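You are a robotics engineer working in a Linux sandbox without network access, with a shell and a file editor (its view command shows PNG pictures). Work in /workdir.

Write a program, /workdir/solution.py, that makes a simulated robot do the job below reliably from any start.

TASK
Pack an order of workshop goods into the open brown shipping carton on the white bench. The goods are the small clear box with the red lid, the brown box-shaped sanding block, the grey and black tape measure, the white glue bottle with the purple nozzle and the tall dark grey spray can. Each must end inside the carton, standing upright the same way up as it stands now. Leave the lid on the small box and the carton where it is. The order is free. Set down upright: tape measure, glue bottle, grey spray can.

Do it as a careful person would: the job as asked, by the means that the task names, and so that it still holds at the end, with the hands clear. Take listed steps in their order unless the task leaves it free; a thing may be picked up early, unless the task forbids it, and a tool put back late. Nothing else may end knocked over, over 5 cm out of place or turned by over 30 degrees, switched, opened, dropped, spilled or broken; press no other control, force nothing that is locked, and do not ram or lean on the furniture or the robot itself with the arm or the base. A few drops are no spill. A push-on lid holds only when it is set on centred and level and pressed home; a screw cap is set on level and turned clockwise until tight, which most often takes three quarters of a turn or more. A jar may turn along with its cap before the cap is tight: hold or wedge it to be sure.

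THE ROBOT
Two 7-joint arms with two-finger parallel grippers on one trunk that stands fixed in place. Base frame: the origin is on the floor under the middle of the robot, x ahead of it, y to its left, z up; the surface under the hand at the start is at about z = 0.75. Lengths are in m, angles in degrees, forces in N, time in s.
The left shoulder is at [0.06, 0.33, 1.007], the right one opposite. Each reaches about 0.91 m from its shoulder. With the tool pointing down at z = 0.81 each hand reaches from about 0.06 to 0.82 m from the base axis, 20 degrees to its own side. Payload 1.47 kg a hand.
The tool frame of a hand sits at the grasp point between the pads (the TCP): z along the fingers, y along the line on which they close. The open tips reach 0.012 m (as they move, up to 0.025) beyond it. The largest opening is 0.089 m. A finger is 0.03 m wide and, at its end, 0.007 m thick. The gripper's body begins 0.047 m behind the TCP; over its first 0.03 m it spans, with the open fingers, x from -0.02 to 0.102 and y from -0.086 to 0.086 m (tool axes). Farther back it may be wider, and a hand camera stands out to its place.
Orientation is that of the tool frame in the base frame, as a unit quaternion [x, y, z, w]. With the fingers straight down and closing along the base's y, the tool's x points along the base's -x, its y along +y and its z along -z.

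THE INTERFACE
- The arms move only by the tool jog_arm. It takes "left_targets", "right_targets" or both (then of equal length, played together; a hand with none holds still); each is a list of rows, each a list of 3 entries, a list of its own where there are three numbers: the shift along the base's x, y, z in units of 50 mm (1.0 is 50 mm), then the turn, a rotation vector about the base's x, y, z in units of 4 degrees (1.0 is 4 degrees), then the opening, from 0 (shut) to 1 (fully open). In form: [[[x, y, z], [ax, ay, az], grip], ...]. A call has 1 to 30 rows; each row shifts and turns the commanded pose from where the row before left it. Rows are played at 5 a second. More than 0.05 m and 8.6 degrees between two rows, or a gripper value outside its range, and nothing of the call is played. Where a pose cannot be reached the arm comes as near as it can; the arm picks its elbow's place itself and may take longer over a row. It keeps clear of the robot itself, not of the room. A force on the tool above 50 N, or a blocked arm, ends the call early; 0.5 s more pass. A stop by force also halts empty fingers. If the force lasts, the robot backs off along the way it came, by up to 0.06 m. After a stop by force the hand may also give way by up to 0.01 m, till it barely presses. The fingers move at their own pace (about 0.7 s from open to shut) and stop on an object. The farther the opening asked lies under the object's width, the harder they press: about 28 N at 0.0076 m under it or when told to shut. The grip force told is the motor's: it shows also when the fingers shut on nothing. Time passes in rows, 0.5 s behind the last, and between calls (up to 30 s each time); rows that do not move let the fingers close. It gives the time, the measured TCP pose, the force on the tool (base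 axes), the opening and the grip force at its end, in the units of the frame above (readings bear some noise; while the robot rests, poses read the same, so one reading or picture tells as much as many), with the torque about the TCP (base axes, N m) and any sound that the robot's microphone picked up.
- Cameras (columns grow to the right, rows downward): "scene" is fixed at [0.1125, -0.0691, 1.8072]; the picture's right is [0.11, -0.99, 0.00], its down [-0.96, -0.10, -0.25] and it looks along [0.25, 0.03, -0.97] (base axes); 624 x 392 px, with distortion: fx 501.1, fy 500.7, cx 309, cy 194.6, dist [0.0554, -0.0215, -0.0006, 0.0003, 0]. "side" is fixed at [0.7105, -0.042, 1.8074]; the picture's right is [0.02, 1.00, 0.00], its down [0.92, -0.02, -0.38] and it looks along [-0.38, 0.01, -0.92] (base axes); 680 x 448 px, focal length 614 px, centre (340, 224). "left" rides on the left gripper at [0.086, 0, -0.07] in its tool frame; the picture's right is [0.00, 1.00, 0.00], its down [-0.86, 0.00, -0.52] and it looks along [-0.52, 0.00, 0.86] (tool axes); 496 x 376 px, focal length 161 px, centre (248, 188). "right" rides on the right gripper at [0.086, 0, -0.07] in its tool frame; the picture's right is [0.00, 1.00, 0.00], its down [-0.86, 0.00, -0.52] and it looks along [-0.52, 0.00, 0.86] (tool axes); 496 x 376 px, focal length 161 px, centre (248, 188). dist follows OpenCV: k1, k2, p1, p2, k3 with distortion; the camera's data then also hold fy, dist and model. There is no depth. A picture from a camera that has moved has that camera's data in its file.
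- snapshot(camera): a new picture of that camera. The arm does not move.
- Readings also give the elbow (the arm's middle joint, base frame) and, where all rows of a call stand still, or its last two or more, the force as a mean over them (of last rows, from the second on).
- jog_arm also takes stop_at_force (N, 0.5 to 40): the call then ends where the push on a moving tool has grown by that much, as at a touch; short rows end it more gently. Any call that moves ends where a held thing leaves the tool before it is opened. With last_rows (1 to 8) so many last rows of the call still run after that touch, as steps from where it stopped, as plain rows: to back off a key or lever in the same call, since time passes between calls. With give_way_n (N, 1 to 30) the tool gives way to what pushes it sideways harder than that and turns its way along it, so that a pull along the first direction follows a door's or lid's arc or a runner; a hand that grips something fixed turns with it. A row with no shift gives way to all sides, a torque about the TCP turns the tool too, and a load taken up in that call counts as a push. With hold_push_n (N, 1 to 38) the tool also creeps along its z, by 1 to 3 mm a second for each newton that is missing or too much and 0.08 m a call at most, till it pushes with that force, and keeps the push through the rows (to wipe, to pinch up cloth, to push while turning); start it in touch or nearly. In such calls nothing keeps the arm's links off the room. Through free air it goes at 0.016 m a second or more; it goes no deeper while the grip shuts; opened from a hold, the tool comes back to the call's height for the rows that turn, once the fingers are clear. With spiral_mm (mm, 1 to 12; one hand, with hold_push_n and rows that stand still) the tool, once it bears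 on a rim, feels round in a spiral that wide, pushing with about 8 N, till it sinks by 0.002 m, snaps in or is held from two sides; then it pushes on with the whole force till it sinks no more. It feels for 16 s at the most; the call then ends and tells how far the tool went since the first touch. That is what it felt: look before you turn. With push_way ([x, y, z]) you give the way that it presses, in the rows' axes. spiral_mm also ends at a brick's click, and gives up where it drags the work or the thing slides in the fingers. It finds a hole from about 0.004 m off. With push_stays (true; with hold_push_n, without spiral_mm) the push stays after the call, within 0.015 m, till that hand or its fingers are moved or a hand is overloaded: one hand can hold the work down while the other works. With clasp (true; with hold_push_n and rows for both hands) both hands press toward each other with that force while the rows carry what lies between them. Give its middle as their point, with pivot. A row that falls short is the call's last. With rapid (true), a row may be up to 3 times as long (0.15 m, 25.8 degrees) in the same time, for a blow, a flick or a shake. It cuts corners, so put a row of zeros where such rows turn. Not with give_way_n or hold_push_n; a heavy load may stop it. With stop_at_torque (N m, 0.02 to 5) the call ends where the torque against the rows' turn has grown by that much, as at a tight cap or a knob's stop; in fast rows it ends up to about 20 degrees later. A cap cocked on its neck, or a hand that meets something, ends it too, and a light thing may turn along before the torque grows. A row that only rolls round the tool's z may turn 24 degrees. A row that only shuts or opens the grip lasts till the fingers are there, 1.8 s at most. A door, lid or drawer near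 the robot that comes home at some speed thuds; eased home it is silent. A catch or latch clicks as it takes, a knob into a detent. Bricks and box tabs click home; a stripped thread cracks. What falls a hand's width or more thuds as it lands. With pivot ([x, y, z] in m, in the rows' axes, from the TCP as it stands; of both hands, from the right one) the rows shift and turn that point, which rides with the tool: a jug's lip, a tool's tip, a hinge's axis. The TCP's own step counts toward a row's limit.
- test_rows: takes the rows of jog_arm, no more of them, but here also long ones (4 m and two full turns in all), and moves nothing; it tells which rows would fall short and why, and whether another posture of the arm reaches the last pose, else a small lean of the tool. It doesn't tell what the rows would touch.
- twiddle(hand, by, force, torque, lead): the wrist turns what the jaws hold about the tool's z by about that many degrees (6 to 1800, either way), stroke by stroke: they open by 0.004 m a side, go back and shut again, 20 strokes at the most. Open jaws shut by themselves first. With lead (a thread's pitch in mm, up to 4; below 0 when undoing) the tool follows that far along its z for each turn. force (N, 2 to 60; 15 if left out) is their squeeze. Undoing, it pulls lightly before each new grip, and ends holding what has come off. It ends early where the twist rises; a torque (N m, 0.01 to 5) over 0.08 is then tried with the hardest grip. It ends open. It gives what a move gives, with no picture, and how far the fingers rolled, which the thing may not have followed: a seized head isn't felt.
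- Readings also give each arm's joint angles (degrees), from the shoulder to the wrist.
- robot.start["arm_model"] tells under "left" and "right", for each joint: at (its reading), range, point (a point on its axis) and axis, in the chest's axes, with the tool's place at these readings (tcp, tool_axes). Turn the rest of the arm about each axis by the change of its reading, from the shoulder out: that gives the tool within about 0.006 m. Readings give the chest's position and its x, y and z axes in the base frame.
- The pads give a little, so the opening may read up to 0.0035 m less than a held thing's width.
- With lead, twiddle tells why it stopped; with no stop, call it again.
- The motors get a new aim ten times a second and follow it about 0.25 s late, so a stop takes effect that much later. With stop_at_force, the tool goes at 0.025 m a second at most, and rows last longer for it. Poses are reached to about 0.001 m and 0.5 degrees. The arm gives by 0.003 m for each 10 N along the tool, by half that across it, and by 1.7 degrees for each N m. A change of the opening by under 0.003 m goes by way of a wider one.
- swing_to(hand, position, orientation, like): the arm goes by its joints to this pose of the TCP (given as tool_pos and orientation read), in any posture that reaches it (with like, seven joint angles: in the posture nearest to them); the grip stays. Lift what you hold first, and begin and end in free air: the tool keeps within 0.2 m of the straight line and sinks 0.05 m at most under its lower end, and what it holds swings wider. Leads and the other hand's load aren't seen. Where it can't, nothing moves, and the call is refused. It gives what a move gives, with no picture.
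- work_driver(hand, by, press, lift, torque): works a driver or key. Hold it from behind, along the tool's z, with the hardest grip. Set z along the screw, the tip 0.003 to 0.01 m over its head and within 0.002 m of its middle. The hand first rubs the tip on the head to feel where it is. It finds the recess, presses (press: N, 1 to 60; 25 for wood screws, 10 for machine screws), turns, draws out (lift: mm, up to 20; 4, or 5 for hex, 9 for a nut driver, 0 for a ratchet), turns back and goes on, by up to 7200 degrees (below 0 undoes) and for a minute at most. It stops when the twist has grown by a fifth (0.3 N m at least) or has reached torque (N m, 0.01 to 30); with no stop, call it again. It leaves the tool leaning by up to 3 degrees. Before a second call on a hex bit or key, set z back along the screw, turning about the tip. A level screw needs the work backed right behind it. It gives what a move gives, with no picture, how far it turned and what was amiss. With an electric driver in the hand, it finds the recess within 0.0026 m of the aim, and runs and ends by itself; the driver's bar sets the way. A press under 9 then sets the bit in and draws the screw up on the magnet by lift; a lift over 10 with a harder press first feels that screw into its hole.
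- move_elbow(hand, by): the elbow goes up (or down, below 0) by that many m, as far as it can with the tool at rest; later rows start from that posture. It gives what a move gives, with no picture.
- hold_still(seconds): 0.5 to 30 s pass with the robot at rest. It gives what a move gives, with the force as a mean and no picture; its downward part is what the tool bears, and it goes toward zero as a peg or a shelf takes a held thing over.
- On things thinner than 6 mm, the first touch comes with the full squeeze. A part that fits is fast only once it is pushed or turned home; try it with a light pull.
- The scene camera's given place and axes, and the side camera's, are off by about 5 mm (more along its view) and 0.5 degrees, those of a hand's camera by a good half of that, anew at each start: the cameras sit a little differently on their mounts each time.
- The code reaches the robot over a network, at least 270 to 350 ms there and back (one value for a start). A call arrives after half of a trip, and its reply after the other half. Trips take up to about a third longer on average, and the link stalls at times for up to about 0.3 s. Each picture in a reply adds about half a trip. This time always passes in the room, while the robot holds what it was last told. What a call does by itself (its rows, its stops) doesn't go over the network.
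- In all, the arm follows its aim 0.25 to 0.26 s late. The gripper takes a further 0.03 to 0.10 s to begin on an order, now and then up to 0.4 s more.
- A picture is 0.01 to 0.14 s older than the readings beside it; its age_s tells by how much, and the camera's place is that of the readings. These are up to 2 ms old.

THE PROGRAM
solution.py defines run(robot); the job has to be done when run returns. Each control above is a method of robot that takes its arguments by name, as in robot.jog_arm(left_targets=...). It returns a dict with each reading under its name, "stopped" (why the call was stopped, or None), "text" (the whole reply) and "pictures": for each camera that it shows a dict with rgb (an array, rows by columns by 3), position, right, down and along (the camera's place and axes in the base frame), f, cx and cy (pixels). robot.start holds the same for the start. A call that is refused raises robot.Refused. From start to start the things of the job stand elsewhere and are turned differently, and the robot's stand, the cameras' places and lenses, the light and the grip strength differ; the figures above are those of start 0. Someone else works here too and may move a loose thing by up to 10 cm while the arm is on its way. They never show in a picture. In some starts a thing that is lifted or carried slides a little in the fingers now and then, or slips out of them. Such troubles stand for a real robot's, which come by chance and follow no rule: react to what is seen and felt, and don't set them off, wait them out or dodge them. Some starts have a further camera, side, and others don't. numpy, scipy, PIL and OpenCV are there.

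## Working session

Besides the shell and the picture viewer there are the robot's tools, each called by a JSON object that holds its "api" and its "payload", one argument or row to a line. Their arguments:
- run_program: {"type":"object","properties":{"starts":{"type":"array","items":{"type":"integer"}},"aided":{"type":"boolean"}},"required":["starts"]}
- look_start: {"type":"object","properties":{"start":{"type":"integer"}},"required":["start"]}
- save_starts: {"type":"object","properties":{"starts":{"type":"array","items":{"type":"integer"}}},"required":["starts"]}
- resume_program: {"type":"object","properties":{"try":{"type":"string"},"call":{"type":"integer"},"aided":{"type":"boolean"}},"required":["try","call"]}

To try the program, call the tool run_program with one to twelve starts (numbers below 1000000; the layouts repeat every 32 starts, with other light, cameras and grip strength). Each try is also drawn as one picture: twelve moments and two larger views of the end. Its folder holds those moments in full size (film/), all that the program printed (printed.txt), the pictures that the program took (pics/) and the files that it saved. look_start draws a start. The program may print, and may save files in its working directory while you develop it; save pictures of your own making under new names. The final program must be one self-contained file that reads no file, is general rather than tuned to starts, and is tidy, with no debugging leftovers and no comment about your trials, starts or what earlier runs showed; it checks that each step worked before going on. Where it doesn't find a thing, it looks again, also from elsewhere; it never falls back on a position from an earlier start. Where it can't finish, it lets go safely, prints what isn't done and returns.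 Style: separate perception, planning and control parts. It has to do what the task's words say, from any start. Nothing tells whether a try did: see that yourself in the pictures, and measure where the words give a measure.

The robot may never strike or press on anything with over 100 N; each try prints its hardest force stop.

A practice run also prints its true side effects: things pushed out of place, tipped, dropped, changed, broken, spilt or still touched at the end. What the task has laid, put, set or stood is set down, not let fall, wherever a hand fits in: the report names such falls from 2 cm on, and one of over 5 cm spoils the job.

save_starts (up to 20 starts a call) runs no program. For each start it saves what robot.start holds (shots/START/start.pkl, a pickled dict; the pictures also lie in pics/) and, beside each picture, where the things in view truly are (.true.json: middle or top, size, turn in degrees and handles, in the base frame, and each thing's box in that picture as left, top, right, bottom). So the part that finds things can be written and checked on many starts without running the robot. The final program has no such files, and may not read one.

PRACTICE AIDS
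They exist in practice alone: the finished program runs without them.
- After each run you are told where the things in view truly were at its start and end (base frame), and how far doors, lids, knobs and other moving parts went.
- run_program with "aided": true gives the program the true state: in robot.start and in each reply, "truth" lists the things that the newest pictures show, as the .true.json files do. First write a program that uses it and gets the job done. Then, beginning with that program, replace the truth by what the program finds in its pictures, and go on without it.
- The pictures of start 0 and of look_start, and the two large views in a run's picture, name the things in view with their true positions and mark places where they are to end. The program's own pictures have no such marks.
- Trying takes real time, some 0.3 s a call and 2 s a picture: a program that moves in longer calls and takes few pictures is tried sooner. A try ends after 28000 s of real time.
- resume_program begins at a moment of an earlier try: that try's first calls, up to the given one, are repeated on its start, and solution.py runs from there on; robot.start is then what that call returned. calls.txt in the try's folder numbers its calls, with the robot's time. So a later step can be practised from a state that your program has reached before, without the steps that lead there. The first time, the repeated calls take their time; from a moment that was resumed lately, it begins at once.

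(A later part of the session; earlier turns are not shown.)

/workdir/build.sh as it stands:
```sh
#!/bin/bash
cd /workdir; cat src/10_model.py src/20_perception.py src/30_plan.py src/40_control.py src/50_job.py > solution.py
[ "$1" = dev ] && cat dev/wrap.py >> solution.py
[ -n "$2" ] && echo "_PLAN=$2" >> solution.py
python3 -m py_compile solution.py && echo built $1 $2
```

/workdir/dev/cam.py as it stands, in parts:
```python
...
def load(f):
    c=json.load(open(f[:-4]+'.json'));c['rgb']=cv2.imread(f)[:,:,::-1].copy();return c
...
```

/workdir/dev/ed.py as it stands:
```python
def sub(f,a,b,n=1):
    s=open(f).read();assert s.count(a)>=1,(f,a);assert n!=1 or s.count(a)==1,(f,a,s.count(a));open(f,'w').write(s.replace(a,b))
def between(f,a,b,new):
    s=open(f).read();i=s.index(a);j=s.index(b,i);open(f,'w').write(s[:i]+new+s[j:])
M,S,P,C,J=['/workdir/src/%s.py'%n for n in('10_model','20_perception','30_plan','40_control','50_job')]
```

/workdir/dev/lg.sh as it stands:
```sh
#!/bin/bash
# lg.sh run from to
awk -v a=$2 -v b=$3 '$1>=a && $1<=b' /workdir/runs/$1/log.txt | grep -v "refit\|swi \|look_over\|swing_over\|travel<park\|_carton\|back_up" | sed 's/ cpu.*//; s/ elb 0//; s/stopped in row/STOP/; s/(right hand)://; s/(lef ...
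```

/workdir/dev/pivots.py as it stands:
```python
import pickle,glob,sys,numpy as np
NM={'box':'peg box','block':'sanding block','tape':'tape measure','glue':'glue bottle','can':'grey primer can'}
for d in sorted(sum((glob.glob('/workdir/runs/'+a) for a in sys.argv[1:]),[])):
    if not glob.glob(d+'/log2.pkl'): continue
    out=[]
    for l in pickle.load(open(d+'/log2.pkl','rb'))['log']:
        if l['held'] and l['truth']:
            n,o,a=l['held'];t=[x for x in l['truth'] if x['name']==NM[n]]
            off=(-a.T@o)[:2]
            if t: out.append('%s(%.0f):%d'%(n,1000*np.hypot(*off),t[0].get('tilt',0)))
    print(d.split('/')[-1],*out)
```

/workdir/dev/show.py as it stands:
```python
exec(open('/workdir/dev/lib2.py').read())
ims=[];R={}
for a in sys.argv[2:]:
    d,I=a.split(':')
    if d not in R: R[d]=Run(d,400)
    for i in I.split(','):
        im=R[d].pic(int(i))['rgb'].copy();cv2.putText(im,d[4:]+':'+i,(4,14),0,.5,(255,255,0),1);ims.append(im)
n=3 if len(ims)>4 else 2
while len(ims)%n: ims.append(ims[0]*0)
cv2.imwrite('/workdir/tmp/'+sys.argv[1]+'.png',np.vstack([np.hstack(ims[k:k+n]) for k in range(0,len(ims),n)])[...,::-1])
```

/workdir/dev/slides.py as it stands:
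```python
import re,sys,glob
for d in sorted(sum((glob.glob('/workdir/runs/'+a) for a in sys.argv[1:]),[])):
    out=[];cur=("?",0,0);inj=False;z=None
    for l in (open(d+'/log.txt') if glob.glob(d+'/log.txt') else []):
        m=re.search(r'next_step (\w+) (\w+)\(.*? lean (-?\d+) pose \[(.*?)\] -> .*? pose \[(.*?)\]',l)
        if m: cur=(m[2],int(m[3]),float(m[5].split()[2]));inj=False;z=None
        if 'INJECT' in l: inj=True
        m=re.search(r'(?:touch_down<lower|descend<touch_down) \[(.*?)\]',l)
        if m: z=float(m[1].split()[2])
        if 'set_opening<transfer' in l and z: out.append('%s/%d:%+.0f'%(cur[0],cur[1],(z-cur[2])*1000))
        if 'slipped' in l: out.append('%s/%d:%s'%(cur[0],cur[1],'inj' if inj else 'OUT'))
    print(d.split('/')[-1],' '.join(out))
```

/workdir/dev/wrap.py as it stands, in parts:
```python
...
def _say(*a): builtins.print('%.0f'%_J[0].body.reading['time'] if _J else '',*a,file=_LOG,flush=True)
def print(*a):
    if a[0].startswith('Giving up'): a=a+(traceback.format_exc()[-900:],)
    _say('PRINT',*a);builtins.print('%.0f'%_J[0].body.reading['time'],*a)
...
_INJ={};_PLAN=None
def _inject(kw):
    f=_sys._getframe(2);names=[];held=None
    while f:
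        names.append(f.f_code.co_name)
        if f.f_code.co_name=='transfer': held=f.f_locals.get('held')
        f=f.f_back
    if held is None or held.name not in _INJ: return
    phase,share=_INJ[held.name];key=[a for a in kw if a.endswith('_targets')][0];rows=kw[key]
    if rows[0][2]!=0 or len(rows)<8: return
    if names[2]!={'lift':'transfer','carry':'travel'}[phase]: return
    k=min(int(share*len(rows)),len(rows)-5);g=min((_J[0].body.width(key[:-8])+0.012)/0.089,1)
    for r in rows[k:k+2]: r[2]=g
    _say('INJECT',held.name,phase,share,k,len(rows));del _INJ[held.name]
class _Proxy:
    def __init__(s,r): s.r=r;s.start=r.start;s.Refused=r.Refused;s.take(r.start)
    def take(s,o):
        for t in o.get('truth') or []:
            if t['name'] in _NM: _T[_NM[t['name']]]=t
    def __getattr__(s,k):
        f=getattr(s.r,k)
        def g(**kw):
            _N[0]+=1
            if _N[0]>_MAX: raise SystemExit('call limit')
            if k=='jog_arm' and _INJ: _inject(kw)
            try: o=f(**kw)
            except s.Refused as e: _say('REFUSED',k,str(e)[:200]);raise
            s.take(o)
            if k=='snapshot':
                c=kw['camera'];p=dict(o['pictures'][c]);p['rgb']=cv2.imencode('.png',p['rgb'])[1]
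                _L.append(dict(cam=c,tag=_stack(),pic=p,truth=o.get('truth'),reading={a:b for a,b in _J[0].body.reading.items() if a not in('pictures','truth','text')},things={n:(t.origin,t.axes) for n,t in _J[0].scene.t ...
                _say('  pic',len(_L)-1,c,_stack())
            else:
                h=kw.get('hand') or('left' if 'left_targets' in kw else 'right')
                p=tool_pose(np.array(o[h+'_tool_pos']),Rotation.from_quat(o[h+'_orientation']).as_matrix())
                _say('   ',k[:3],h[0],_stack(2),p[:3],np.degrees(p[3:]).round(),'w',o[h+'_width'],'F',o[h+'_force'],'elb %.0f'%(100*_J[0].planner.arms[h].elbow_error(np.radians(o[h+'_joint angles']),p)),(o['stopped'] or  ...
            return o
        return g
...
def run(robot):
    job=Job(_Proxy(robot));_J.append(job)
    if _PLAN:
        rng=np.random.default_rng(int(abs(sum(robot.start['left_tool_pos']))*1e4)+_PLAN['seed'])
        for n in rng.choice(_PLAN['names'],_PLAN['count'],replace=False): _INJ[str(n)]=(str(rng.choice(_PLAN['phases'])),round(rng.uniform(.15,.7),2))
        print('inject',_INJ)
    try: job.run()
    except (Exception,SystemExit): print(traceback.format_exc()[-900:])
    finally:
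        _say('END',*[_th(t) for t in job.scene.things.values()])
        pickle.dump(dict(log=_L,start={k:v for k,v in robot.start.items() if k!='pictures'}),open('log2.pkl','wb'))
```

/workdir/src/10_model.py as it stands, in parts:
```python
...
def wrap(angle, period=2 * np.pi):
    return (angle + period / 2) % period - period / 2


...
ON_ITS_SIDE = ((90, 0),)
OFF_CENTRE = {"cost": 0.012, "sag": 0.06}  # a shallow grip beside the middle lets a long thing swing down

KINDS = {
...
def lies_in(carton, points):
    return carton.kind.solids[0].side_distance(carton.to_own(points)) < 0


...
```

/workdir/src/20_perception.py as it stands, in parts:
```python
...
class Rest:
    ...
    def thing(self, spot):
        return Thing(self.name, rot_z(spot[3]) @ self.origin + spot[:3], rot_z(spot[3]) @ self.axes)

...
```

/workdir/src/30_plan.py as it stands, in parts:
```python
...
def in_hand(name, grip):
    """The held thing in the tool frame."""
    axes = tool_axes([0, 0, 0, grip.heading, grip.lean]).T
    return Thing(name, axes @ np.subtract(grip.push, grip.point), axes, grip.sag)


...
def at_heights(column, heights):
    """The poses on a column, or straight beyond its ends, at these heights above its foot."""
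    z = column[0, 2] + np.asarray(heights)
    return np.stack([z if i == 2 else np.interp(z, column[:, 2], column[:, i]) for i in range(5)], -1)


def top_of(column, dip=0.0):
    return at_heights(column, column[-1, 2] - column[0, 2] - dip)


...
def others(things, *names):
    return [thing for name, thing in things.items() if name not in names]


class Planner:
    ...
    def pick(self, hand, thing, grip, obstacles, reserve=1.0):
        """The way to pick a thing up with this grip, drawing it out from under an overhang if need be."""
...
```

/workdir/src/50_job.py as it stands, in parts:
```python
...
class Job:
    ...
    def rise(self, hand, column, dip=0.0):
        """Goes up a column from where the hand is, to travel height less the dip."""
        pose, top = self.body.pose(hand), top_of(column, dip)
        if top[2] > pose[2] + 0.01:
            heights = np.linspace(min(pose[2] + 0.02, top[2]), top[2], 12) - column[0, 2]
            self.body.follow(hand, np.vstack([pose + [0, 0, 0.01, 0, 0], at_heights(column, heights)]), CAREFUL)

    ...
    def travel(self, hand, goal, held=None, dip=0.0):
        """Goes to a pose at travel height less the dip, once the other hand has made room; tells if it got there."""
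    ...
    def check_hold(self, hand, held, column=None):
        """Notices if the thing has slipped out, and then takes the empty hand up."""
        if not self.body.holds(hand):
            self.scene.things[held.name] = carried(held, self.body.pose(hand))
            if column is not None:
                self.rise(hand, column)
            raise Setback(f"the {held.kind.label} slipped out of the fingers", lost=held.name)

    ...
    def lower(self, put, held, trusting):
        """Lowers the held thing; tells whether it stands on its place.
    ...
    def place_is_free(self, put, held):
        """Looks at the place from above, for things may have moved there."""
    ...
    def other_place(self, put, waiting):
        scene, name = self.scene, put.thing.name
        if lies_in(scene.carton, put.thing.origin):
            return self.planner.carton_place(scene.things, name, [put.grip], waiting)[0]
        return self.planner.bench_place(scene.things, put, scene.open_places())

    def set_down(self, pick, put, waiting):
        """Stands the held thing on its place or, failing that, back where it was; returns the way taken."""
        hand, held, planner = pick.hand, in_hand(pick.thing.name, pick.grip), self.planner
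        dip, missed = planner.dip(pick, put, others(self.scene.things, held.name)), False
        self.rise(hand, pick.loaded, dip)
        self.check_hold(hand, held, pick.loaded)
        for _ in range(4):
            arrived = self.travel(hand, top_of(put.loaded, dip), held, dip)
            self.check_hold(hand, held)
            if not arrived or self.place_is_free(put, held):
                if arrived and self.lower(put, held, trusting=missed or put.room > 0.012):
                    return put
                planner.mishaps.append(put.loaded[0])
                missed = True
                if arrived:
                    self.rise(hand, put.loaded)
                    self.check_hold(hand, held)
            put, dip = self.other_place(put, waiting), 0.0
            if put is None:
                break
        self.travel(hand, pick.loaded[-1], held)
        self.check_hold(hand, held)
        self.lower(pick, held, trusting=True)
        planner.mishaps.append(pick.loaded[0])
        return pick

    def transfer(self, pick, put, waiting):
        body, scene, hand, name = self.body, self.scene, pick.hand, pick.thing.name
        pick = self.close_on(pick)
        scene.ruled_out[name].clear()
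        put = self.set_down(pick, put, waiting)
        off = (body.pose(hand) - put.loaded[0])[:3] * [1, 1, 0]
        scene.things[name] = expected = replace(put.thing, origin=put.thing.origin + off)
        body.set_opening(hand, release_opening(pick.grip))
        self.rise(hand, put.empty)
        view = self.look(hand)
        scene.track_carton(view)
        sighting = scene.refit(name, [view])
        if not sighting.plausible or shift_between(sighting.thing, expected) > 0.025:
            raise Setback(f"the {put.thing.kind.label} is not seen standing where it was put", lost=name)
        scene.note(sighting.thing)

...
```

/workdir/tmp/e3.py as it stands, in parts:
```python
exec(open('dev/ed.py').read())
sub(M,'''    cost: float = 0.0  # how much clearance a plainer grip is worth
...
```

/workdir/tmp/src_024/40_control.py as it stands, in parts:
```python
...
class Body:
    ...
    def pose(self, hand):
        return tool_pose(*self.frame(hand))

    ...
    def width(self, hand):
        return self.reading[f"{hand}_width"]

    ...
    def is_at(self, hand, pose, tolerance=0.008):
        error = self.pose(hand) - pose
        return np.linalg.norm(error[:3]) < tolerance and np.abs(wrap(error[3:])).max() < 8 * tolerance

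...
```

```bash
cd /workdir && grep "next_step\|PRINT\|left the tool\| find " runs/026_start53/log.txt | sed 's/ cpu.*//; s/  */ /g; s/\[e[^]]*\]//g' | cut -c1-200 | head -40; dev/lg.sh 026_start53 700 770 170
```

```text
54 find box(0.343,-0.339,90) q0.63 c4.8
54 find block(0.419,-0.069,77) q0.72 c2.7
54 find tape(0.481,0.119,59) q0.51 c4.2
54 find glue(0.381,0.071,-12) q0.52 c4.0
54 find can(0.377,0.378,0) q0.63 c2.5
54 next_step right box(0.343,-0.339,90) room 25 lean 0 pose [ 0.344 -0.427 0.81 1.574 0. ] -> right box(0.583,-0.102,105) room 23 lean 0 pose [ 0.606 -0.192 0.816 1.828 0. ]
134 next_step SLIDE left block(0.419,-0.069,77) [ 0.424 -0.069 0.808 3.142 -0.3 ] [ 0.375 -0.06 0.808 3.142 -0.3 ]
172 next_step right block(0.370,-0.061,80) room 16 lean 0 pose [ 0.37 -0.061 0.777 -1.742 0. ] -> right block(0.668,-0.242,-45) room 10 lean 0 pose [ 0.668 -0.242 0.783 2.351 0. ]
243 next_step right tape(0.481,0.119,59) room 25 lean 0 pose [0.481 0.119 0.798 1.029 0. ] -> right tape(0.572,-0.236,60) room 10 lean 0 pose [ 0.572 -0.236 0.804 7.325 0. ]
298 next_step right glue(0.381,0.071,-12) room 25 lean 30 pose [ 0.369 0.074 0.85 -0.216 0.524] -> right glue(0.675,-0.056,60) room 19 lean 30 pose [ 0.669 -0.067 0.856 7.325 0.524]
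326 jog r rise<set_down [0.369 0.079 1.115] [-21. 30.] w 0.0 F [0.0, -0.4, -0.3] elb 0 stopped in row 12 (right hand): the held thing left the tool; the comm
330 PRINT Looking again: the glue bottle slipped out of the fingers.
350 find glue(0.325,-0.033,-26,lying) q0.51 c2.5
350 next_step left glue(0.325,-0.033,-26,lying) room 25 lean 60 pose [ 0.329 -0.027 0.779 -2.019 -0.524] -> left glue(0.430,0.140,-40) room 25 lean 60 pose [0.435 0.146 0.83 4.014 1.047]
412 next_step right glue(0.430,0.142,-40) room 25 lean 30 pose [ 0.421 0.149 0.85 -0.698 0.524] -> right glue(0.675,-0.056,60) room 19 lean 30 pose [ 0.669 -0.067 0.856 7.327 0.524]
445 jog r rise<set_down [0.417 0.142 1.115] [-43. 30.] w 0.0001 F [0.1, 0.9, 0.7] elb 0 stopped in row 12 (right hand): the held thing left the tool; the comm
449 PRINT Looking again: the glue bottle slipped out of the fingers.
470 find glue(0.426,0.135,137) q0.52 c2.7
470 next_step right glue(0.426,0.135,137) room 25 lean -35 pose [ 0.417 0.143 0.85 2.385 -0.611] -> right glue(0.675,-0.057,-120) room 19 lean -35 pose [ 0.669 -0.067 0.856 4.187 -0.611]
617 jog r touch_down<lower [0.418 0.145 0.955] [133. -35.] w 0.0 F [-0.7, 0.3, 0.7] elb 3 stopped in row 21 (right hand): the held thing left the tool; the comm
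627 PRINT Looking again: the glue bottle slipped out of the fingers.
646 find glue(0.438,0.121,151) q0.52 c2.4
646 next_step right glue(0.438,0.121,151) room 25 lean 30 pose [ 0.427 0.127 0.85 -0.502 0.524] -> right glue(0.674,-0.051,-121) room 19 lean 30 pose [ 0.668 -0.062 0.856 7.317 0.524]
711 next_step right can(0.377,0.378,0) room 25 lean 30 pose [0.377 0.378 0.932 1.047 0.524] -> right can(0.691,-0.133,-76) room 21 lean 30 pose [ 0.691 -0.133 0.938 6.27 0.524]
736 jog r rise<set_down [0.351 0.316 1.195] [60. 30.] w 0.0002 F [-1.1, 0.5, -0.5] elb 0 stopped in row 12 (right hand): the held thing left the tool; the comm
740 PRINT Looking again: the spray can slipped out of the fingers.
756 find can not found
804 find can not found
859 find can not found
911 find can not found
911 next_step none
929 find can not found
973 find can not found
1028 find can not found
1084 find can not found
1084 next_step none
1096 PRINT Not standing in the carton: spray can.
702 jog r touch_down<lower [ 0.669 -0.061 0.856] [59. 30.] w 0.041 F [0.3, -0.9, -1.4] elb 1 STOP 18 force
706 jog r set_opening<transfer [ 0.668 -0.061 0.856] [59. 30.] w 0.0569 F [-0.2, -1.0, -0.3] elb 1 
708 jog r rise<transfer [ 0.668 -0.063 1.114] [59. 30.] w 0.0569 F [0.2, 0.9, 0.3] 
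711 pic 57 right transfer<take<pack
711 next_step right can(0.377,0.378,0)[e -3,5,0] room 25 lean 30 pose [0.377 0.378 0.932 1.047 0.524] -> right can(0.691,-0.133,-76)[e 311,-506,0] room 21 lean 30 pose [ 
716 jog r travel<hover [0.35 0.315 1.197] [60. 30.] w 0.085 F [0.4, 0.4, 0.4] 
718 pic 58 right hover<close_on<transfer
718 nearby can(0.377,0.375,0)[e -3,2,0] q0.56 c0.8
718 jog r reach_down<home_in [0.377 0.376 1.01 ] [60. 30.] w 0.085 F [-0.2, 0.1, -0.9] 
728 pic 59 right home_in<close_on<transfer
728 nearby can(0.378,0.373,0)[e -2,-0,0] q0.50 c0.7
728 jog r reach_down<close_on [0.378 0.371 0.933] [60. 30.] w 0.085 F [0.0, -0.2, 0.3] 
733 pic 60 right close_on<transfer<take
733 has_moved False can(0.378,0.374,0)[e -2,1,0] q0.60 c0.8
733 jog r set_opening<close_on [0.379 0.371 0.934] [60. 30.] w 0.0522 F [0.2, -1.2, -0.2] 
736 jog r rise<set_down [0.351 0.316 1.195] [60. 30.] w 0.0002 F [-1.1, 0.5, -0.5] STOP 12 the held thing left the tool; the comm
740 PRINT Looking again: the spray can slipped out of the fingers.
756 nearby box(0.582,-0.091,105)[e 3,6,1] q0.54 c2.3
756 nearby block(0.663,-0.243,-39)[e -1,-4,6] q0.56 c3.1
756 nearby tape(0.567,-0.230,57)[e -3,1,-3] q0.58 c2.4
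756 nearby glue(0.671,-0.048,-122)[e -5,2,1] q0.60 c1.7
756 find can not found
```

View /workdir/runs/026_start53/film.png

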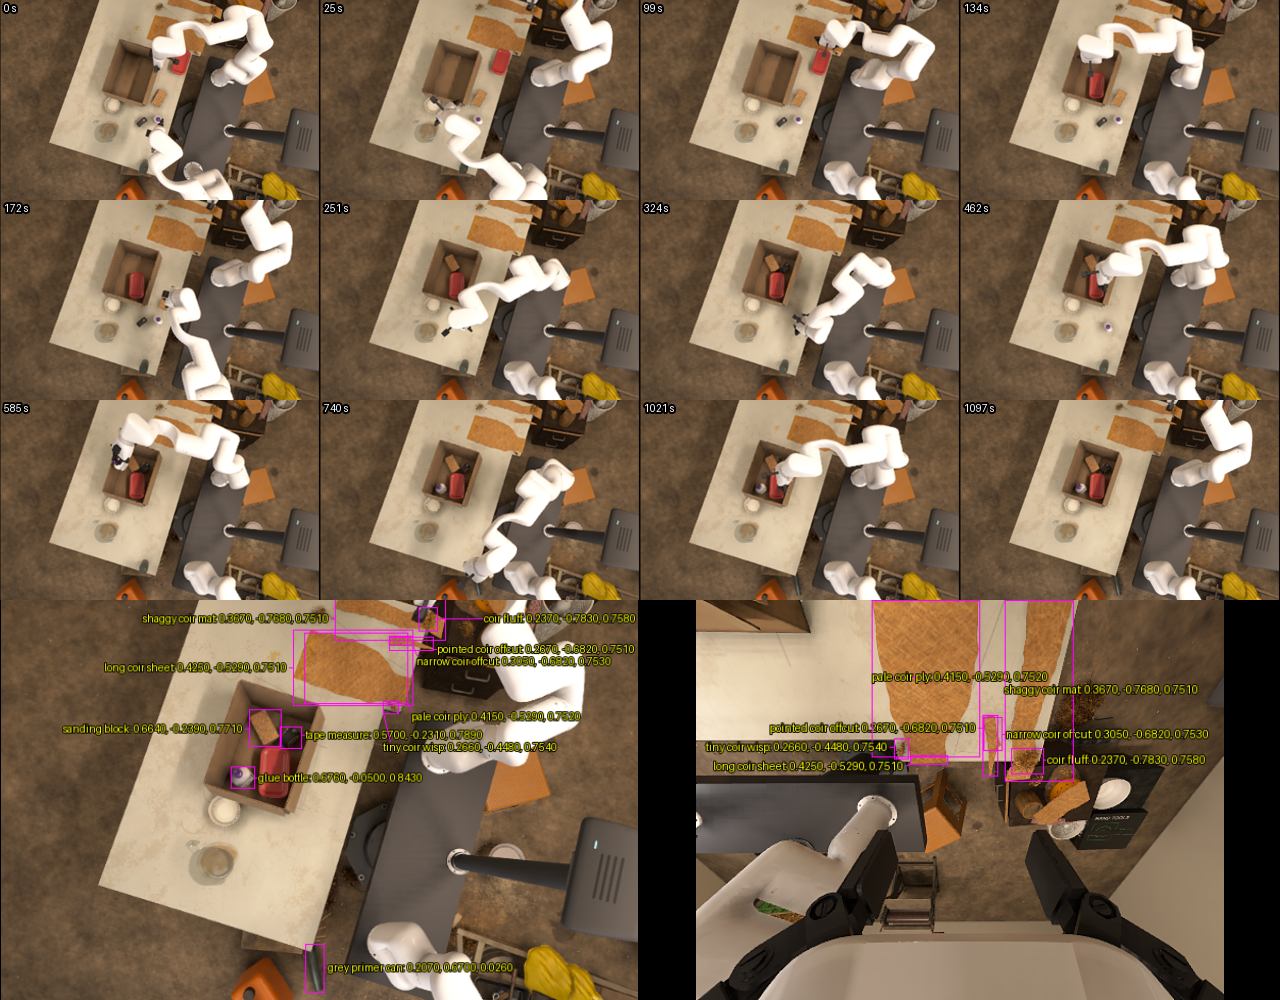

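```bash
cd /workdir && dev/lg.sh 026_start53 490 630 150 | grep -v nearby; python3 dev/pivots.py '026_start53'; python3 dev/slides.py '026*'
```

```text
496 pic 43 right home_in<close_on<transfer
496 jog r reach_down<close_on [0.418 0.143 0.851] [133. -35.] w 0.0794 F [0.3, 0.6, -0.3] 
501 pic 44 right close_on<transfer<take
501 has_moved False glue(0.427,0.134,133)[e -1,0,-4] q0.40 c0.8
501 jog r set_opening<close_on [0.418 0.143 0.851] [133. -35.] w 0.0416 F [-0.3, 0.6, 0.1] 
504 jog r rise<set_down [0.413 0.132 1.114] [133. -35.] w 0.0291 F [-0.2, 0.0, -2.5] 
507 jog r travel<set_down [ 0.443 -0.031 1.115] [ -3. -35.] w 0.0291 F [-0.2, 0.2, -2.9] elb 1 
514 jog r travel<set_down [ 0.669 -0.068 1.115] [-120. -35.] w 0.0291 F [-0.6, 0.5, -0.7] elb 4 
520 pic 45 right place_is_free<set_down<transfer
520 jog r touch_down<lower [ 0.668 -0.067 1.034] [-120. -35.] w 0.0291 F [0.4, 1.2, -1.6] elb 5 STOP 12 force
525 jog r touch_down<lower [ 0.67 -0.068 1.032] [-120. -35.] w 0.0291 F [0.4, -0.5, -1.1] elb 5 STOP 5 force
527 jog r rise<set_down [ 0.669 -0.067 1.116] [-120. -35.] w 0.0285 F [-0.2, -0.3, -1.7] elb 4 
529 jog r travel<set_down [ 0.483 -0.182 1.115] [ 17. -35.] w 0.0285 F [1.3, -1.4, -1.8] elb 2 
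536 jog r travel<set_down [ 0.686 -0.164 1.116] [150. -35.] w 0.0285 F [0.5, 0.8, -2.6] 
543 pic 46 right place_is_free<set_down<transfer
543 jog r touch_down<lower [ 0.688 -0.163 0.925] [150. -35.] w 0.0285 F [-0.6, -0.5, -2.5] elb 1 STOP 24 force
553 jog r touch_down<lower [ 0.686 -0.163 0.925] [150. -35.] w 0.0285 F [0.4, 0.0, -1.6] elb 1 STOP 5 force
555 jog r rise<set_down [ 0.686 -0.164 1.115] [149. -35.] w 0.0285 F [-0.8, 0.3, -2.5] 
557 jog r travel<set_down [ 0.494 -0.213 1.116] [ 13. -35.] w 0.0285 F [1.3, 0.2, -2.8] elb 2 
565 jog r travel<set_down [ 0.68 -0.164 1.115] [-120. -35.] w 0.0285 F [0.0, 0.1, -2.2] elb 4 
572 pic 47 right place_is_free<set_down<transfer
572 jog r touch_down<lower [ 0.679 -0.163 0.946] [-120. -35.] w 0.0285 F [-0.2, 0.4, -1.8] elb 5 STOP 21 force
580 jog r touch_down<lower [ 0.681 -0.164 0.946] [-120. -35.] w 0.0285 F [-0.8, -0.3, -0.7] elb 5 STOP 5 force
582 jog r rise<set_down [ 0.68 -0.165 1.115] [-120. -35.] w 0.0285 F [0.3, 0.2, -2.2] elb 4 
585 jog r travel<set_down [ 0.484 -0.185 1.115] [ 18. -35.] w 0.0285 F [1.3, 0.4, -2.6] elb 2 
592 jog r travel<set_down [ 0.663 -0.078 1.116] [161. -36.] w 0.0285 F [-0.3, 0.5, -2.2] elb 1 
599 jog r travel<set_down [ 0.661 -0.073 1.115] [-180. -35.] w 0.0285 F [-0.2, -0.5, -2.2] elb 1 
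601 pic 48 right place_is_free<set_down<transfer
601 jog r touch_down<lower [ 0.664 -0.072 0.984] [180. -35.] w 0.0285 F [-0.2, 0.1, -1.6] elb 1 STOP 17 force
609 jog r touch_down<lower [ 0.662 -0.072 0.984] [180. -35.] w 0.0285 F [-0.2, -1.0, -1.8] elb 1 STOP 4 force
610 jog r rise<set_down [ 0.663 -0.073 1.115] [-180. -35.] w 0.0285 F [-0.3, -0.3, -3.2] elb 1 
612 jog r travel<set_down [0.415 0.131 1.115] [133. -35.] w 0.0083 F [-0.1, 0.2, -4.0] elb 1 
617 jog r touch_down<lower [0.418 0.145 0.955] [133. -35.] w 0.0 F [-0.7, 0.3, 0.7] elb 3 STOP 21 the held thing left the tool; the comm
624 jog r rise<check_hold [0.414 0.132 1.114] [133. -35.] w 0.0 F [0.0, -0.3, -0.8] elb 1 
627 PRINT Looking again: the glue bottle slipped out of the fingers.
026_start53 box(93):0 block(0):1 tape(0):1 glue(8):1 glue(12):42 glue(12):13 glue(12):17 glue(12):15 glue(12):0
026_start40 box/0:+1 block/15:+0 tape/0:+0 glue/30:+0 can/15:+0
026_start42 box/0:+1 block/0:+2 tape/0:+3 glue/30:+0 can/0:+1
026_start43 box/0:+1 block/0:+15 tape/30:+4 glue/30:+1 can/15:+2
026_start47 box/0:+1 block/30:+1 tape/15:+1 glue/-35:+2 can/0:+1
026_start50 box/0:+1 block/0:+0 tape/30:+0 glue/30:+0 can/30:+0
026_start52 box/0:+1 block/15:+1 tape/-15:+0 glue/-35:+2 can/15:+4
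026_start53 box/0:+0 block/0:+11 tape/0:+3 glue/30:OUT glue/60:+1 glue/30:OUT glue/-35:OUT glue/30:+0 can/30:OUT
026_start58 box/0:+3 block/15:+1 block/0:+1 tape/0:-1 glue/-35:+1 can/15:+0
```

```bash
cd /workdir && cat > tmp/e4.py <<'EOF'
exec(open('dev/ed.py').read())
between(J,'    def set_down(self','    def transfer(self','''    def hangs_loose(self, pick):
        """Whether the thing has slid so far that the fingers hold a thinner part of it."""
        return self.body.width(pick.hand) < 0.76 * pick.grip.width

    def put_back(self, pick, held):
        """Stands the held thing where it was picked up, however it hangs by now."""
        hand, column = pick.hand, pick.loaded
        if not self.body.is_at(hand, at_heights(column, self.body.pose(hand)[2] - column[0, 2]), 0.02):
            self.travel(hand, column[-1], replace(held, sag=SAG))
            self.check_hold(hand, held)
        self.lower(pick, held, trusting=True)
        self.planner.mishaps.append(column[0])

    def set_down(self, pick, put, waiting):
        """Stands the held thing on its place or, failing that, back where it was; returns the way taken."""
        hand, held, planner = pick.hand, in_hand(pick.thing.name, pick.grip), self.planner
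        dip, missed = planner.dip(pick, put, others(self.scene.things, held.name)), False
        self.rise(hand, pick.loaded, dip)
        self.check_hold(hand, held, pick.loaded)
        for _ in range(4):
            if put is None or self.hangs_loose(pick):
                break
            arrived = self.travel(hand, top_of(put.loaded, dip), held, dip)
            self.check_hold(hand, held)
            if self.hangs_loose(pick) and lies_in(self.scene.carton, put.thing.origin):
                break
            if not arrived or self.place_is_free(put, held):
                if arrived and self.lower(put, held, trusting=missed or put.room > 0.012):
                    return put
                planner.mishaps.append(put.loaded[0])
                missed = True
                if arrived:
                    self.rise(hand, put.loaded)
                    self.check_hold(hand, held)
            put, dip = self.other_place(put, waiting), 0.0
        self.put_back(pick, held)
        return pick

''')
sub(M,'''OFF_CENTRE = {"cost": 0.012, "sag": 0.06}  # a shallow grip beside the middle lets a long thing swing down
''','''SAG = 0.06  # how much lower a thing hangs that has swung or slid in the fingers
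OFF_CENTRE = {"cost": 0.012, "sag": SAG}  # a shallow grip beside the middle lets a long thing swing down
''')
EOF
python3 tmp/e4.py && ./build.sh dev; grep -n "slid\|glue" runs/026_start53/calls.txt | head -3; grep -n "" runs/026_start53/calls.txt | awk '$2>495 && $2<522'
```

```text
built dev
162:162 495.5 s jog_arm
163:163 495.9 s snapshot
164:164 501.2 s jog_arm
165:165 501.6 s snapshot
166:166 503.6 s jog_arm
167:167 506.9 s jog_arm
168:168 513.9 s jog_arm
169:169 520.0 s jog_arm
170:170 520.3 s snapshot
```

```bash
cd /workdir && cat > dev/moved.py <<'EOF'
import pickle,glob,sys,numpy as np
for d in sorted(sum((glob.glob('/workdir/runs/'+a) for a in sys.argv[1:]),[])):
    if not glob.glob(d+'/log2.pkl'): continue
    last={};out=[];prev=None
    L=pickle.load(open(d+'/log2.pkl','rb'))['log']
    for i,l in enumerate(L):
        for t in l['truth'] or []:
            n=t['name'];c=np.array(t.get('centre',t.get('top',[0,0,0])))
            if n not in('carton','measuring jug','latex dish','peg box','sanding block','tape measure','glue bottle','grey primer can'): continue
            if n in last:
                s=np.linalg.norm(c-last[n])*1000
                if 2.5<s<40 and abs(c[2]-last[n][2])<0.004 and c[2]<0.87 or (s>=40 and n in('carton','measuring jug','latex dish')): out.append('%s %.0fmm@%d(%.0fs %s)'%(n.split()[-1],s,i,l['reading']['time'],l['tag'].split('<')[0]))
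            last[n]=c
    print(d.split('/')[-1],*out)
EOF
python3 dev/moved.py '026*' '025*' '020*'
```

```text
020_start15 bottle 4mm@24(295s look_over) can 3mm@48(546s look_over) can 24mm@55(606s look_over)
020_start25
020_start39
020_start4
020_start57
020_start7 can 3mm@29(335s look_over)
025_start19
025_start23
025_start30
025_start42 carton 120mm@14(169s place_is_free) box 34mm@15(190s place_is_free) carton 37mm@15(190s place_is_free) box 19mm@16(210s place_is_free) carton 22mm@16(210s place_is_free) carton 3mm@17(229s place_is_free) box 4mm@35(474s transfer) carton 5mm@35(474s transfer)
025_start44
025_start45
025_start49
026_start40
026_start42
026_start43
026_start47 carton 3mm@19(238s transfer)
026_start50
026_start52
026_start53 bottle 8mm@38(455s look_over) box 4mm@49(633s look_over) carton 5mm@49(633s look_over) block 4mm@49(633s look_over) measure 4mm@49(633s look_over) dish 3mm@51(642s look_over)
026_start58
```

```bash
cd /workdir && dev/lg.sh 026_start47 172 240 170 | grep -v "nearby"; python3 dev/show.py a 026_start47:17,18,19
```

```text
172 pic 14 right hover<close_on<transfer
172 PRINT Looking again: the sanding block is at another place now.
172 next_step right block(0.407,-0.213,102)[e -2,1,-1] room 25 lean 30 pose [ 0.407 -0.213 0.779 -1.357 0.524] -> right block(0.598,-0.278,-56)[e 189,-64,21] room 8 lean 
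182 jog r travel<hover [ 0.406 -0.212 1.044] [-77. 30.] w 0.0889 F [-1.0, 0.9, 0.4] 
184 pic 15 right hover<close_on<transfer
184 jog r reach_down<home_in [ 0.409 -0.211 0.857] [-77. 30.] w 0.0889 F [-0.6, 0.6, 0.8] 
193 pic 16 right home_in<close_on<transfer
193 jog r reach_down<close_on [ 0.41 -0.212 0.778] [-77. 30.] w 0.0889 F [0.6, -0.4, -0.4] 
198 pic 17 right close_on<transfer<take
198 has_moved False block(0.409,-0.212,102)[e -0,2,-1] q0.61 c1.0
198 jog r set_opening<close_on [ 0.41 -0.213 0.779] [-77. 30.] w 0.0619 F [0.1, 0.5, -0.5] 
201 jog r rise<set_down [ 0.409 -0.214 1.044] [-78. 30.] w 0.0619 F [-0.5, 0.1, 0.3] 
204 jog r travel<set_down [ 0.536 -0.256 1.044] [58. 30.] w 0.0619 F [0.2, -0.1, -0.2] elb 21 
211 jog r travel<set_down [ 0.597 -0.277 1.043] [124. 30.] w 0.0619 F [-0.8, 0.7, -0.3] elb 15 
215 mov r raise_elbow<travel [ 0.597 -0.277 1.044] [124. 30.] w 0.0619 F [-0.6, 1.2, -1.1] elb 4 row 1
217 pic 18 right place_is_free<set_down<transfer
217 jog r touch_down<lower [ 0.599 -0.279 0.808] [124. 30.] w 0.0619 F [-0.3, -0.8, -0.1] elb 8 
228 jog r touch_down<lower [ 0.598 -0.277 0.786] [124. 30.] w 0.0619 F [-0.1, 0.0, -1.7] elb 9 STOP 18 force
233 jog r set_opening<transfer [ 0.598 -0.279 0.785] [124. 30.] w 0.0767 F [0.2, -0.1, -0.5] elb 9 
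234 jog r rise<transfer [ 0.598 -0.278 1.045] [124. 30.] w 0.0767 F [-2.3, -0.3, -0.5] elb 6 
238 pic 19 right transfer<take<pack
238 next_step right tape(0.526,-0.093,26)[e -1,3,1] room 8 lean 15 pose [ 0.513 -0.1 0.798 0.45 0.262] -> right tape(0.611,-0.386,-146)[e 84,-290,9] room 11 lean 15 pose 
```

```bash
cd /workdir && python3 - <<'EOF'
exec(open('dev/ed.py').read())
W='/workdir/dev/wrap.py'
between(W,'def _inject(kw):','class _Proxy','''def _inject(kw):
    f=_sys._getframe(2);names=[];held=None
    while f:
        names.append(f.f_code.co_name)
        if f.f_code.co_name=='set_down': held=f.f_locals.get('held');put=f.f_locals.get('put')
        f=f.f_back
    if held is None or held.name not in _INJ: return
    phase,share=_INJ[held.name];key=[a for a in kw if a.endswith('_targets')][0];rows=kw[key]
    if rows[0][2]!=0 or len(rows)<8: return
    if names[2:4]!={'lift':['rise','set_down'],'carry':['travel','set_down'],'lower':['feel','descend']}[phase]: return
    k=min(int(share*len(rows)),len(rows)-5);g=min((_J[0].body.width(key[:-8])+0.012)/0.089,1)
    for r in rows[k:k+2]: r[2]=g
    _say('INJECT',held.name,phase,share,k,len(rows));del _INJ[held.name]
_LOOSE={}
_hl=Job.hangs_loose
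def _loose(s,pick):
    n=pick.thing.name
    if n in _LOOSE:
        _LOOSE[n]-=1
        if _LOOSE[n]<=0:
            _LOOSE[n]=999;_say('FAKE loose',n);return True
    o=_hl(s,pick)
    if o: _say('LOOSE',n)
    return o
Job.hangs_loose=_loose
''')
sub(W,'''        print('inject',_INJ)''','''        _LOOSE.update(_PLAN.get('loose',{}));print('inject',_INJ)''')
EOF
./build.sh dev "dict(seed=1,names=['tape','can','block'],count=1,phases=['lower'],loose=dict(glue=2,box=1))"
```

```text
built dev dict(seed=1,names=['tape','can','block'],count=1,phases=['lower'],loose=dict(glue=2,box=1))
```

{"api": "run_program", "payload": {
  "starts": [33,37,41,48],
  "aided": true
}}

```text
start 33: the program ran to its end; ended at 523 s after 163 calls; force stops 0; side effects: sanding block was dropped, not set down; sanding block was let fall 8 cm into its place; picture: runs/027_start33/film.png
truly, at the start (base frame, m): peg box middle [0.35, -0.29, 0.78], turned -90.0 degrees; carton top [0.62, -0.101, 0.756], turned -90.0 degrees; sanding block middle [0.379, -0.134, 0.765], turned -29.0 degrees; tape measure middle [0.405, 0.143, 0.783], turned -102.0 degrees; glue bottle middle [0.433, 0.255, 0.837], turned -175.0 degrees; grey primer can middle [0.35, 0.356, 0.857], turned -16.0 degrees; open cardboard box middle [0.617, -0.104, 0.86], turned -90.0 degrees; lid middle [0.35, -0.29, 0.809], turned -90.0 degrees; measuring jug middle [0.685, 0.29, 0.822], turned -30.0 degrees; latex dish middle [0.7, 0.116, 0.775], turned -90.0 degrees; tiny coir wisp middle [0.266, -0.398, 0.754]
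truly, at the end (base frame, m): peg box middle [0.67, -0.04, 0.786], turned -105.0 degrees; carton top [0.62, -0.101, 0.756], turned -90.0 degrees; sanding block middle [0.629, -0.192, 0.771], turned -105.0 degrees; tape measure middle [0.562, -0.035, 0.789], turned -15.0 degrees; glue bottle middle [0.553, -0.2, 0.843], turned 58.0 degrees; grey primer can middle [0.559, -0.102, 0.863], turned -77.0 degrees; narrow coir offcut middle [0.305, -0.632, 0.753], its own corners [[0.263, -0.627, 0.753], [0.275, -0.659, 0.753], [0.343, -0.635, 0.753], [0.339, -0.608, 0.753]], 100% lying open; pointed coir offcut middle [0.267, -0.632, 0.751], its own corners [[0.189, -0.634, 0.751], [0.189, -0.64, 0.751], [0.347, -0.633, 0.751], [0.342, -0.604, 0.751]], 100% lying open; coir fluff middle [0.237, -0.733, 0.758]; shaggy coir mat middle [0.367, -0.718, 0.751], its own corners [[0.171, -0.682, 0.748], [0.178, -0.755, 0.749], [0.558, -0.761, 0.752], [0.563, -0.676, 0.752]], 100% lying open; pale coir ply middle [0.415, -0.479, 0.752], its own corners [[0.246, -0.415, 0.752], [0.249, -0.514, 0.752], [0.582, -0.576, 0.752], [0.587, -0.393, 0.752]], 100% lying open; long coir sheet middle [0.425, -0.479, 0.751], its own corners [[0.226, -0.414, 0.751], [0.228, -0.514, 0.751], [0.622, -0.576, 0.751], [0.629, -0.396, 0.751]], 100% lying open; tiny coir wisp middle [0.266, -0.398, 0.754]
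0 inject {'block': ('lower', 0.66)}
243 Looking again: the sanding block slipped out of the fingers.
523 All goods stand in the carton.

start 37: the program ran to its end; ended at 637 s after 197 calls; force stops 0; side effects: primer can was dropped, not set down; grey primer can was let fall 9 cm into its place; picture: runs/027_start37/film.png
truly, at the start (base frame, m): peg box middle [0.35, -0.34, 0.78], turned -90.0 degrees; carton top [0.67, -0.217, 0.756], turned -24.0 degrees; sanding block middle [0.343, -0.119, 0.765], turned -170.0 degrees; tape measure middle [0.35, -0.005, 0.783], turned 109.0 degrees; glue bottle middle [0.495, 0.133, 0.837], turned -114.0 degrees; grey primer can middle [0.41, 0.226, 0.857], turned -135.0 degrees; lid middle [0.35, -0.34, 0.809], turned -90.0 degrees; measuring jug middle [0.685, 0.24, 0.822], turned -30.0 degrees; latex dish middle [0.7, 0.065, 0.775], turned -90.0 degrees; open cardboard box middle [0.671, -0.221, 0.86], turned -24.0 degrees; tiny coir wisp middle [0.266, -0.448, 0.754]
truly, at the end (base frame, m): peg box middle [0.73, -0.204, 0.786], turned -9.0 degrees; carton top [0.67, -0.217, 0.756], turned -24.0 degrees; sanding block middle [0.577, -0.208, 0.771], turned 7.0 degrees; tape measure middle [0.6, -0.123, 0.789], turned 111.0 degrees; glue bottle middle [0.736, -0.307, 0.843], turned 126.0 degrees; grey primer can middle [0.636, -0.286, 0.863], turned -140.0 degrees; narrow coir offcut middle [0.305, -0.682, 0.753], its own corners [[0.263, -0.677, 0.753], [0.275, -0.709, 0.753], [0.343, -0.685, 0.753], [0.339, -0.658, 0.753]], 100% lying open; pointed coir offcut middle [0.267, -0.682, 0.751], its own corners [[0.189, -0.684, 0.751], [0.189, -0.69, 0.751], [0.347, -0.683, 0.751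], [0.342, -0.654, 0.751]], 100% lying open; pale coir ply middle [0.415, -0.529, 0.752], its own corners [[0.246, -0.465, 0.752], [0.249, -0.564, 0.752], [0.582, -0.626, 0.752], [0.587, -0.443, 0.752]], 100% lying open; tiny coir wisp middle [0.266, -0.448, 0.754]; long coir sheet middle [0.425, -0.529, 0.751], its own corners [[0.226, -0.464, 0.751], [0.228, -0.564, 0.751], [0.622, -0.626, 0.751], [0.629, -0.446, 0.751]], 100% lying open; coir fluff middle [0.237, -0.783, 0.758]; shaggy coir mat middle [0.367, -0.768, 0.751], its own corners [[0.171, -0.732, 0.748], [0.178, -0.805, 0.749], [0.558, -0.811, 0.752], [0.563, -0.726, 0.752]], 100% lying open
0 inject {'can': ('lower', 0.68)}
221 Looking again: the fingers did not close squarely on the sanding block.
254 Looking again: the fingers did not close squarely on the sanding block.
288 Looking again: the fingers did not close squarely on the sanding block.
589 Looking again: the spray can slipped out of the fingers.
636 All goods stand in the carton.

start 41: the program ran to its end; ended at 546 s after 175 calls; force stops 0; side effects: tape measure was dropped, not set down; tape measure was let fall 16 cm into its place; picture: runs/027_start41/film.png
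truly, at the start (base frame, m): peg box middle [0.35, -0.29, 0.78], turned -90.0 degrees; carton top [0.645, -0.142, 0.756], turned -180.0 degrees; sanding block middle [0.343, -0.121, 0.765], turned -140.0 degrees; tape measure middle [0.322, 0.046, 0.783], turned -166.0 degrees; glue bottle middle [0.433, 0.223, 0.837], turned 97.0 degrees; grey primer can middle [0.422, 0.324, 0.857], turned 147.0 degrees; open cardboard box middle [0.643, -0.139, 0.86], turned -180.0 degrees; lid middle [0.35, -0.29, 0.809], turned -90.0 degrees; measuring jug middle [0.685, 0.29, 0.822], turned -30.0 degrees; latex dish middle [0.7, 0.115, 0.775], turned -90.0 degrees; long coir sheet middle [0.425, -0.479, 0.751], its own corners [[0.226, -0.414, 0.751], [0.228, -0.514, 0.751], [0.622, -0.576, 0.751], [0.629, -0.396, 0.751]], 100% lying open; pale coir ply middle [0.415, -0.479, 0.752], its own corners [[0.246, -0.415, 0.752], [0.249, -0.514, 0.752], [0.582, -0.576, 0.752], [0.587, -0.393, 0.752]], 100% lying open; tiny coir wisp middle [0.266, -0.398, 0.754]
truly, at the end (base frame, m): peg box middle [0.71, -0.19, 0.786], turned -14.0 degrees; carton top [0.645, -0.142, 0.756], turned -180.0 degrees; sanding block middle [0.572, -0.103, 0.771], turned 136.0 degrees; tape measure middle [0.704, -0.094, 0.789], turned 78.0 degrees; glue bottle middle [0.552, -0.198, 0.843], turned -119.0 degrees; grey primer can middle [0.647, -0.068, 0.863], turned 148.0 degrees; narrow coir offcut middle [0.305, -0.632, 0.753], its own corners [[0.263, -0.627, 0.753], [0.275, -0.659, 0.753], [0.343, -0.635, 0.753], [0.339, -0.608, 0.753]], 100% lying open; pointed coir offcut middle [0.267, -0.632, 0.751], its own corners [[0.189, -0.634, 0.751], [0.189, -0.64, 0.751], [0.347, -0.633,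 0.751], [0.342, -0.604, 0.751]], 100% lying open; coir fluff middle [0.237, -0.733, 0.758]; shaggy coir mat middle [0.367, -0.718, 0.751], its own corners [[0.171, -0.682, 0.748], [0.178, -0.755, 0.749], [0.558, -0.761, 0.752], [0.563, -0.676, 0.752]], 100% lying open; pale coir ply middle [0.415, -0.479, 0.752], its own corners [[0.246, -0.415, 0.752], [0.249, -0.514, 0.752], [0.582, -0.576, 0.752], [0.587, -0.393, 0.752]], 100% lying open; long coir sheet middle [0.425, -0.479, 0.751], its own corners [[0.226, -0.414, 0.751], [0.228, -0.514, 0.751], [0.622, -0.576, 0.751], [0.629, -0.396, 0.751]], 100% lying open; tiny coir wisp middle [0.266, -0.398, 0.754]
0 inject {'tape': ('lower', 0.41)}
294 Looking again: the tape measure slipped out of the fingers.
546 All goods stand in the carton.

start 48: the program ran to its end; ended at 512 s after 160 calls; force stops 0; side effects: primer can was dropped, not set down; grey primer can was let fall 14 cm into its place; picture: runs/027_start48/film.png
truly, at the start (base frame, m): peg box middle [0.35, -0.24, 0.78], turned -90.0 degrees; carton top [0.62, -0.051, 0.756], turned -90.0 degrees; sanding block middle [0.399, -0.072, 0.765], turned -14.0 degrees; tape measure middle [0.331, 0.244, 0.783], turned 98.0 degrees; glue bottle middle [0.54, 0.231, 0.837], turned 79.0 degrees; grey primer can middle [0.347, 0.359, 0.857], turned 124.0 degrees; lid middle [0.35, -0.24, 0.809], turned -90.0 degrees; open cardboard box middle [0.617, -0.054, 0.86], turned -90.0 degrees; measuring jug middle [0.685, 0.34, 0.822], turned -30.0 degrees; tiny coir wisp middle [0.266, -0.348, 0.754]
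truly, at the end (base frame, m): peg box middle [0.577, 0.0, 0.786], turned 104.0 degrees; carton top [0.62, -0.051, 0.756], turned -90.0 degrees; sanding block middle [0.67, -0.141, 0.771], turned -45.0 degrees; tape measure middle [0.573, -0.136, 0.789], turned -120.0 degrees; glue bottle middle [0.681, 0.028, 0.843], turned 116.0 degrees; grey primer can middle [0.695, -0.053, 0.863], turned 58.0 degrees; narrow coir offcut middle [0.305, -0.582, 0.753], its own corners [[0.263, -0.577, 0.753], [0.275, -0.609, 0.753], [0.343, -0.585, 0.753], [0.339, -0.558, 0.753]], 100% lying open; pointed coir offcut middle [0.267, -0.582, 0.751], its own corners [[0.189, -0.584, 0.751], [0.189, -0.59, 0.751], [0.347, -0.583, 0.751], [0.342, -0.554, 0.751]], 100% lying open; coir fluff middle [0.237, -0.683, 0.758]; shaggy coir mat middle [0.367, -0.668, 0.751], its own corners [[0.171, -0.632, 0.748], [0.178, -0.705, 0.749], [0.558, -0.711, 0.752], [0.563, -0.626, 0.752]], 100% lying open; pale coir ply middle [0.415, -0.429, 0.752], its own corners [[0.246, -0.365, 0.752], [0.249, -0.464, 0.752], [0.582, -0.526, 0.752], [0.587, -0.343, 0.752]], 100% lying open; long coir sheet middle [0.425, -0.429, 0.751], its own corners [[0.226, -0.364, 0.751], [0.228, -0.464, 0.751], [0.622, -0.526, 0.751], [0.629, -0.346, 0.751]], 100% lying open
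0 inject {'can': ('lower', 0.54)}
466 Looking again: the spray can slipped out of the fingers.
512 All goods stand in the carton.
```

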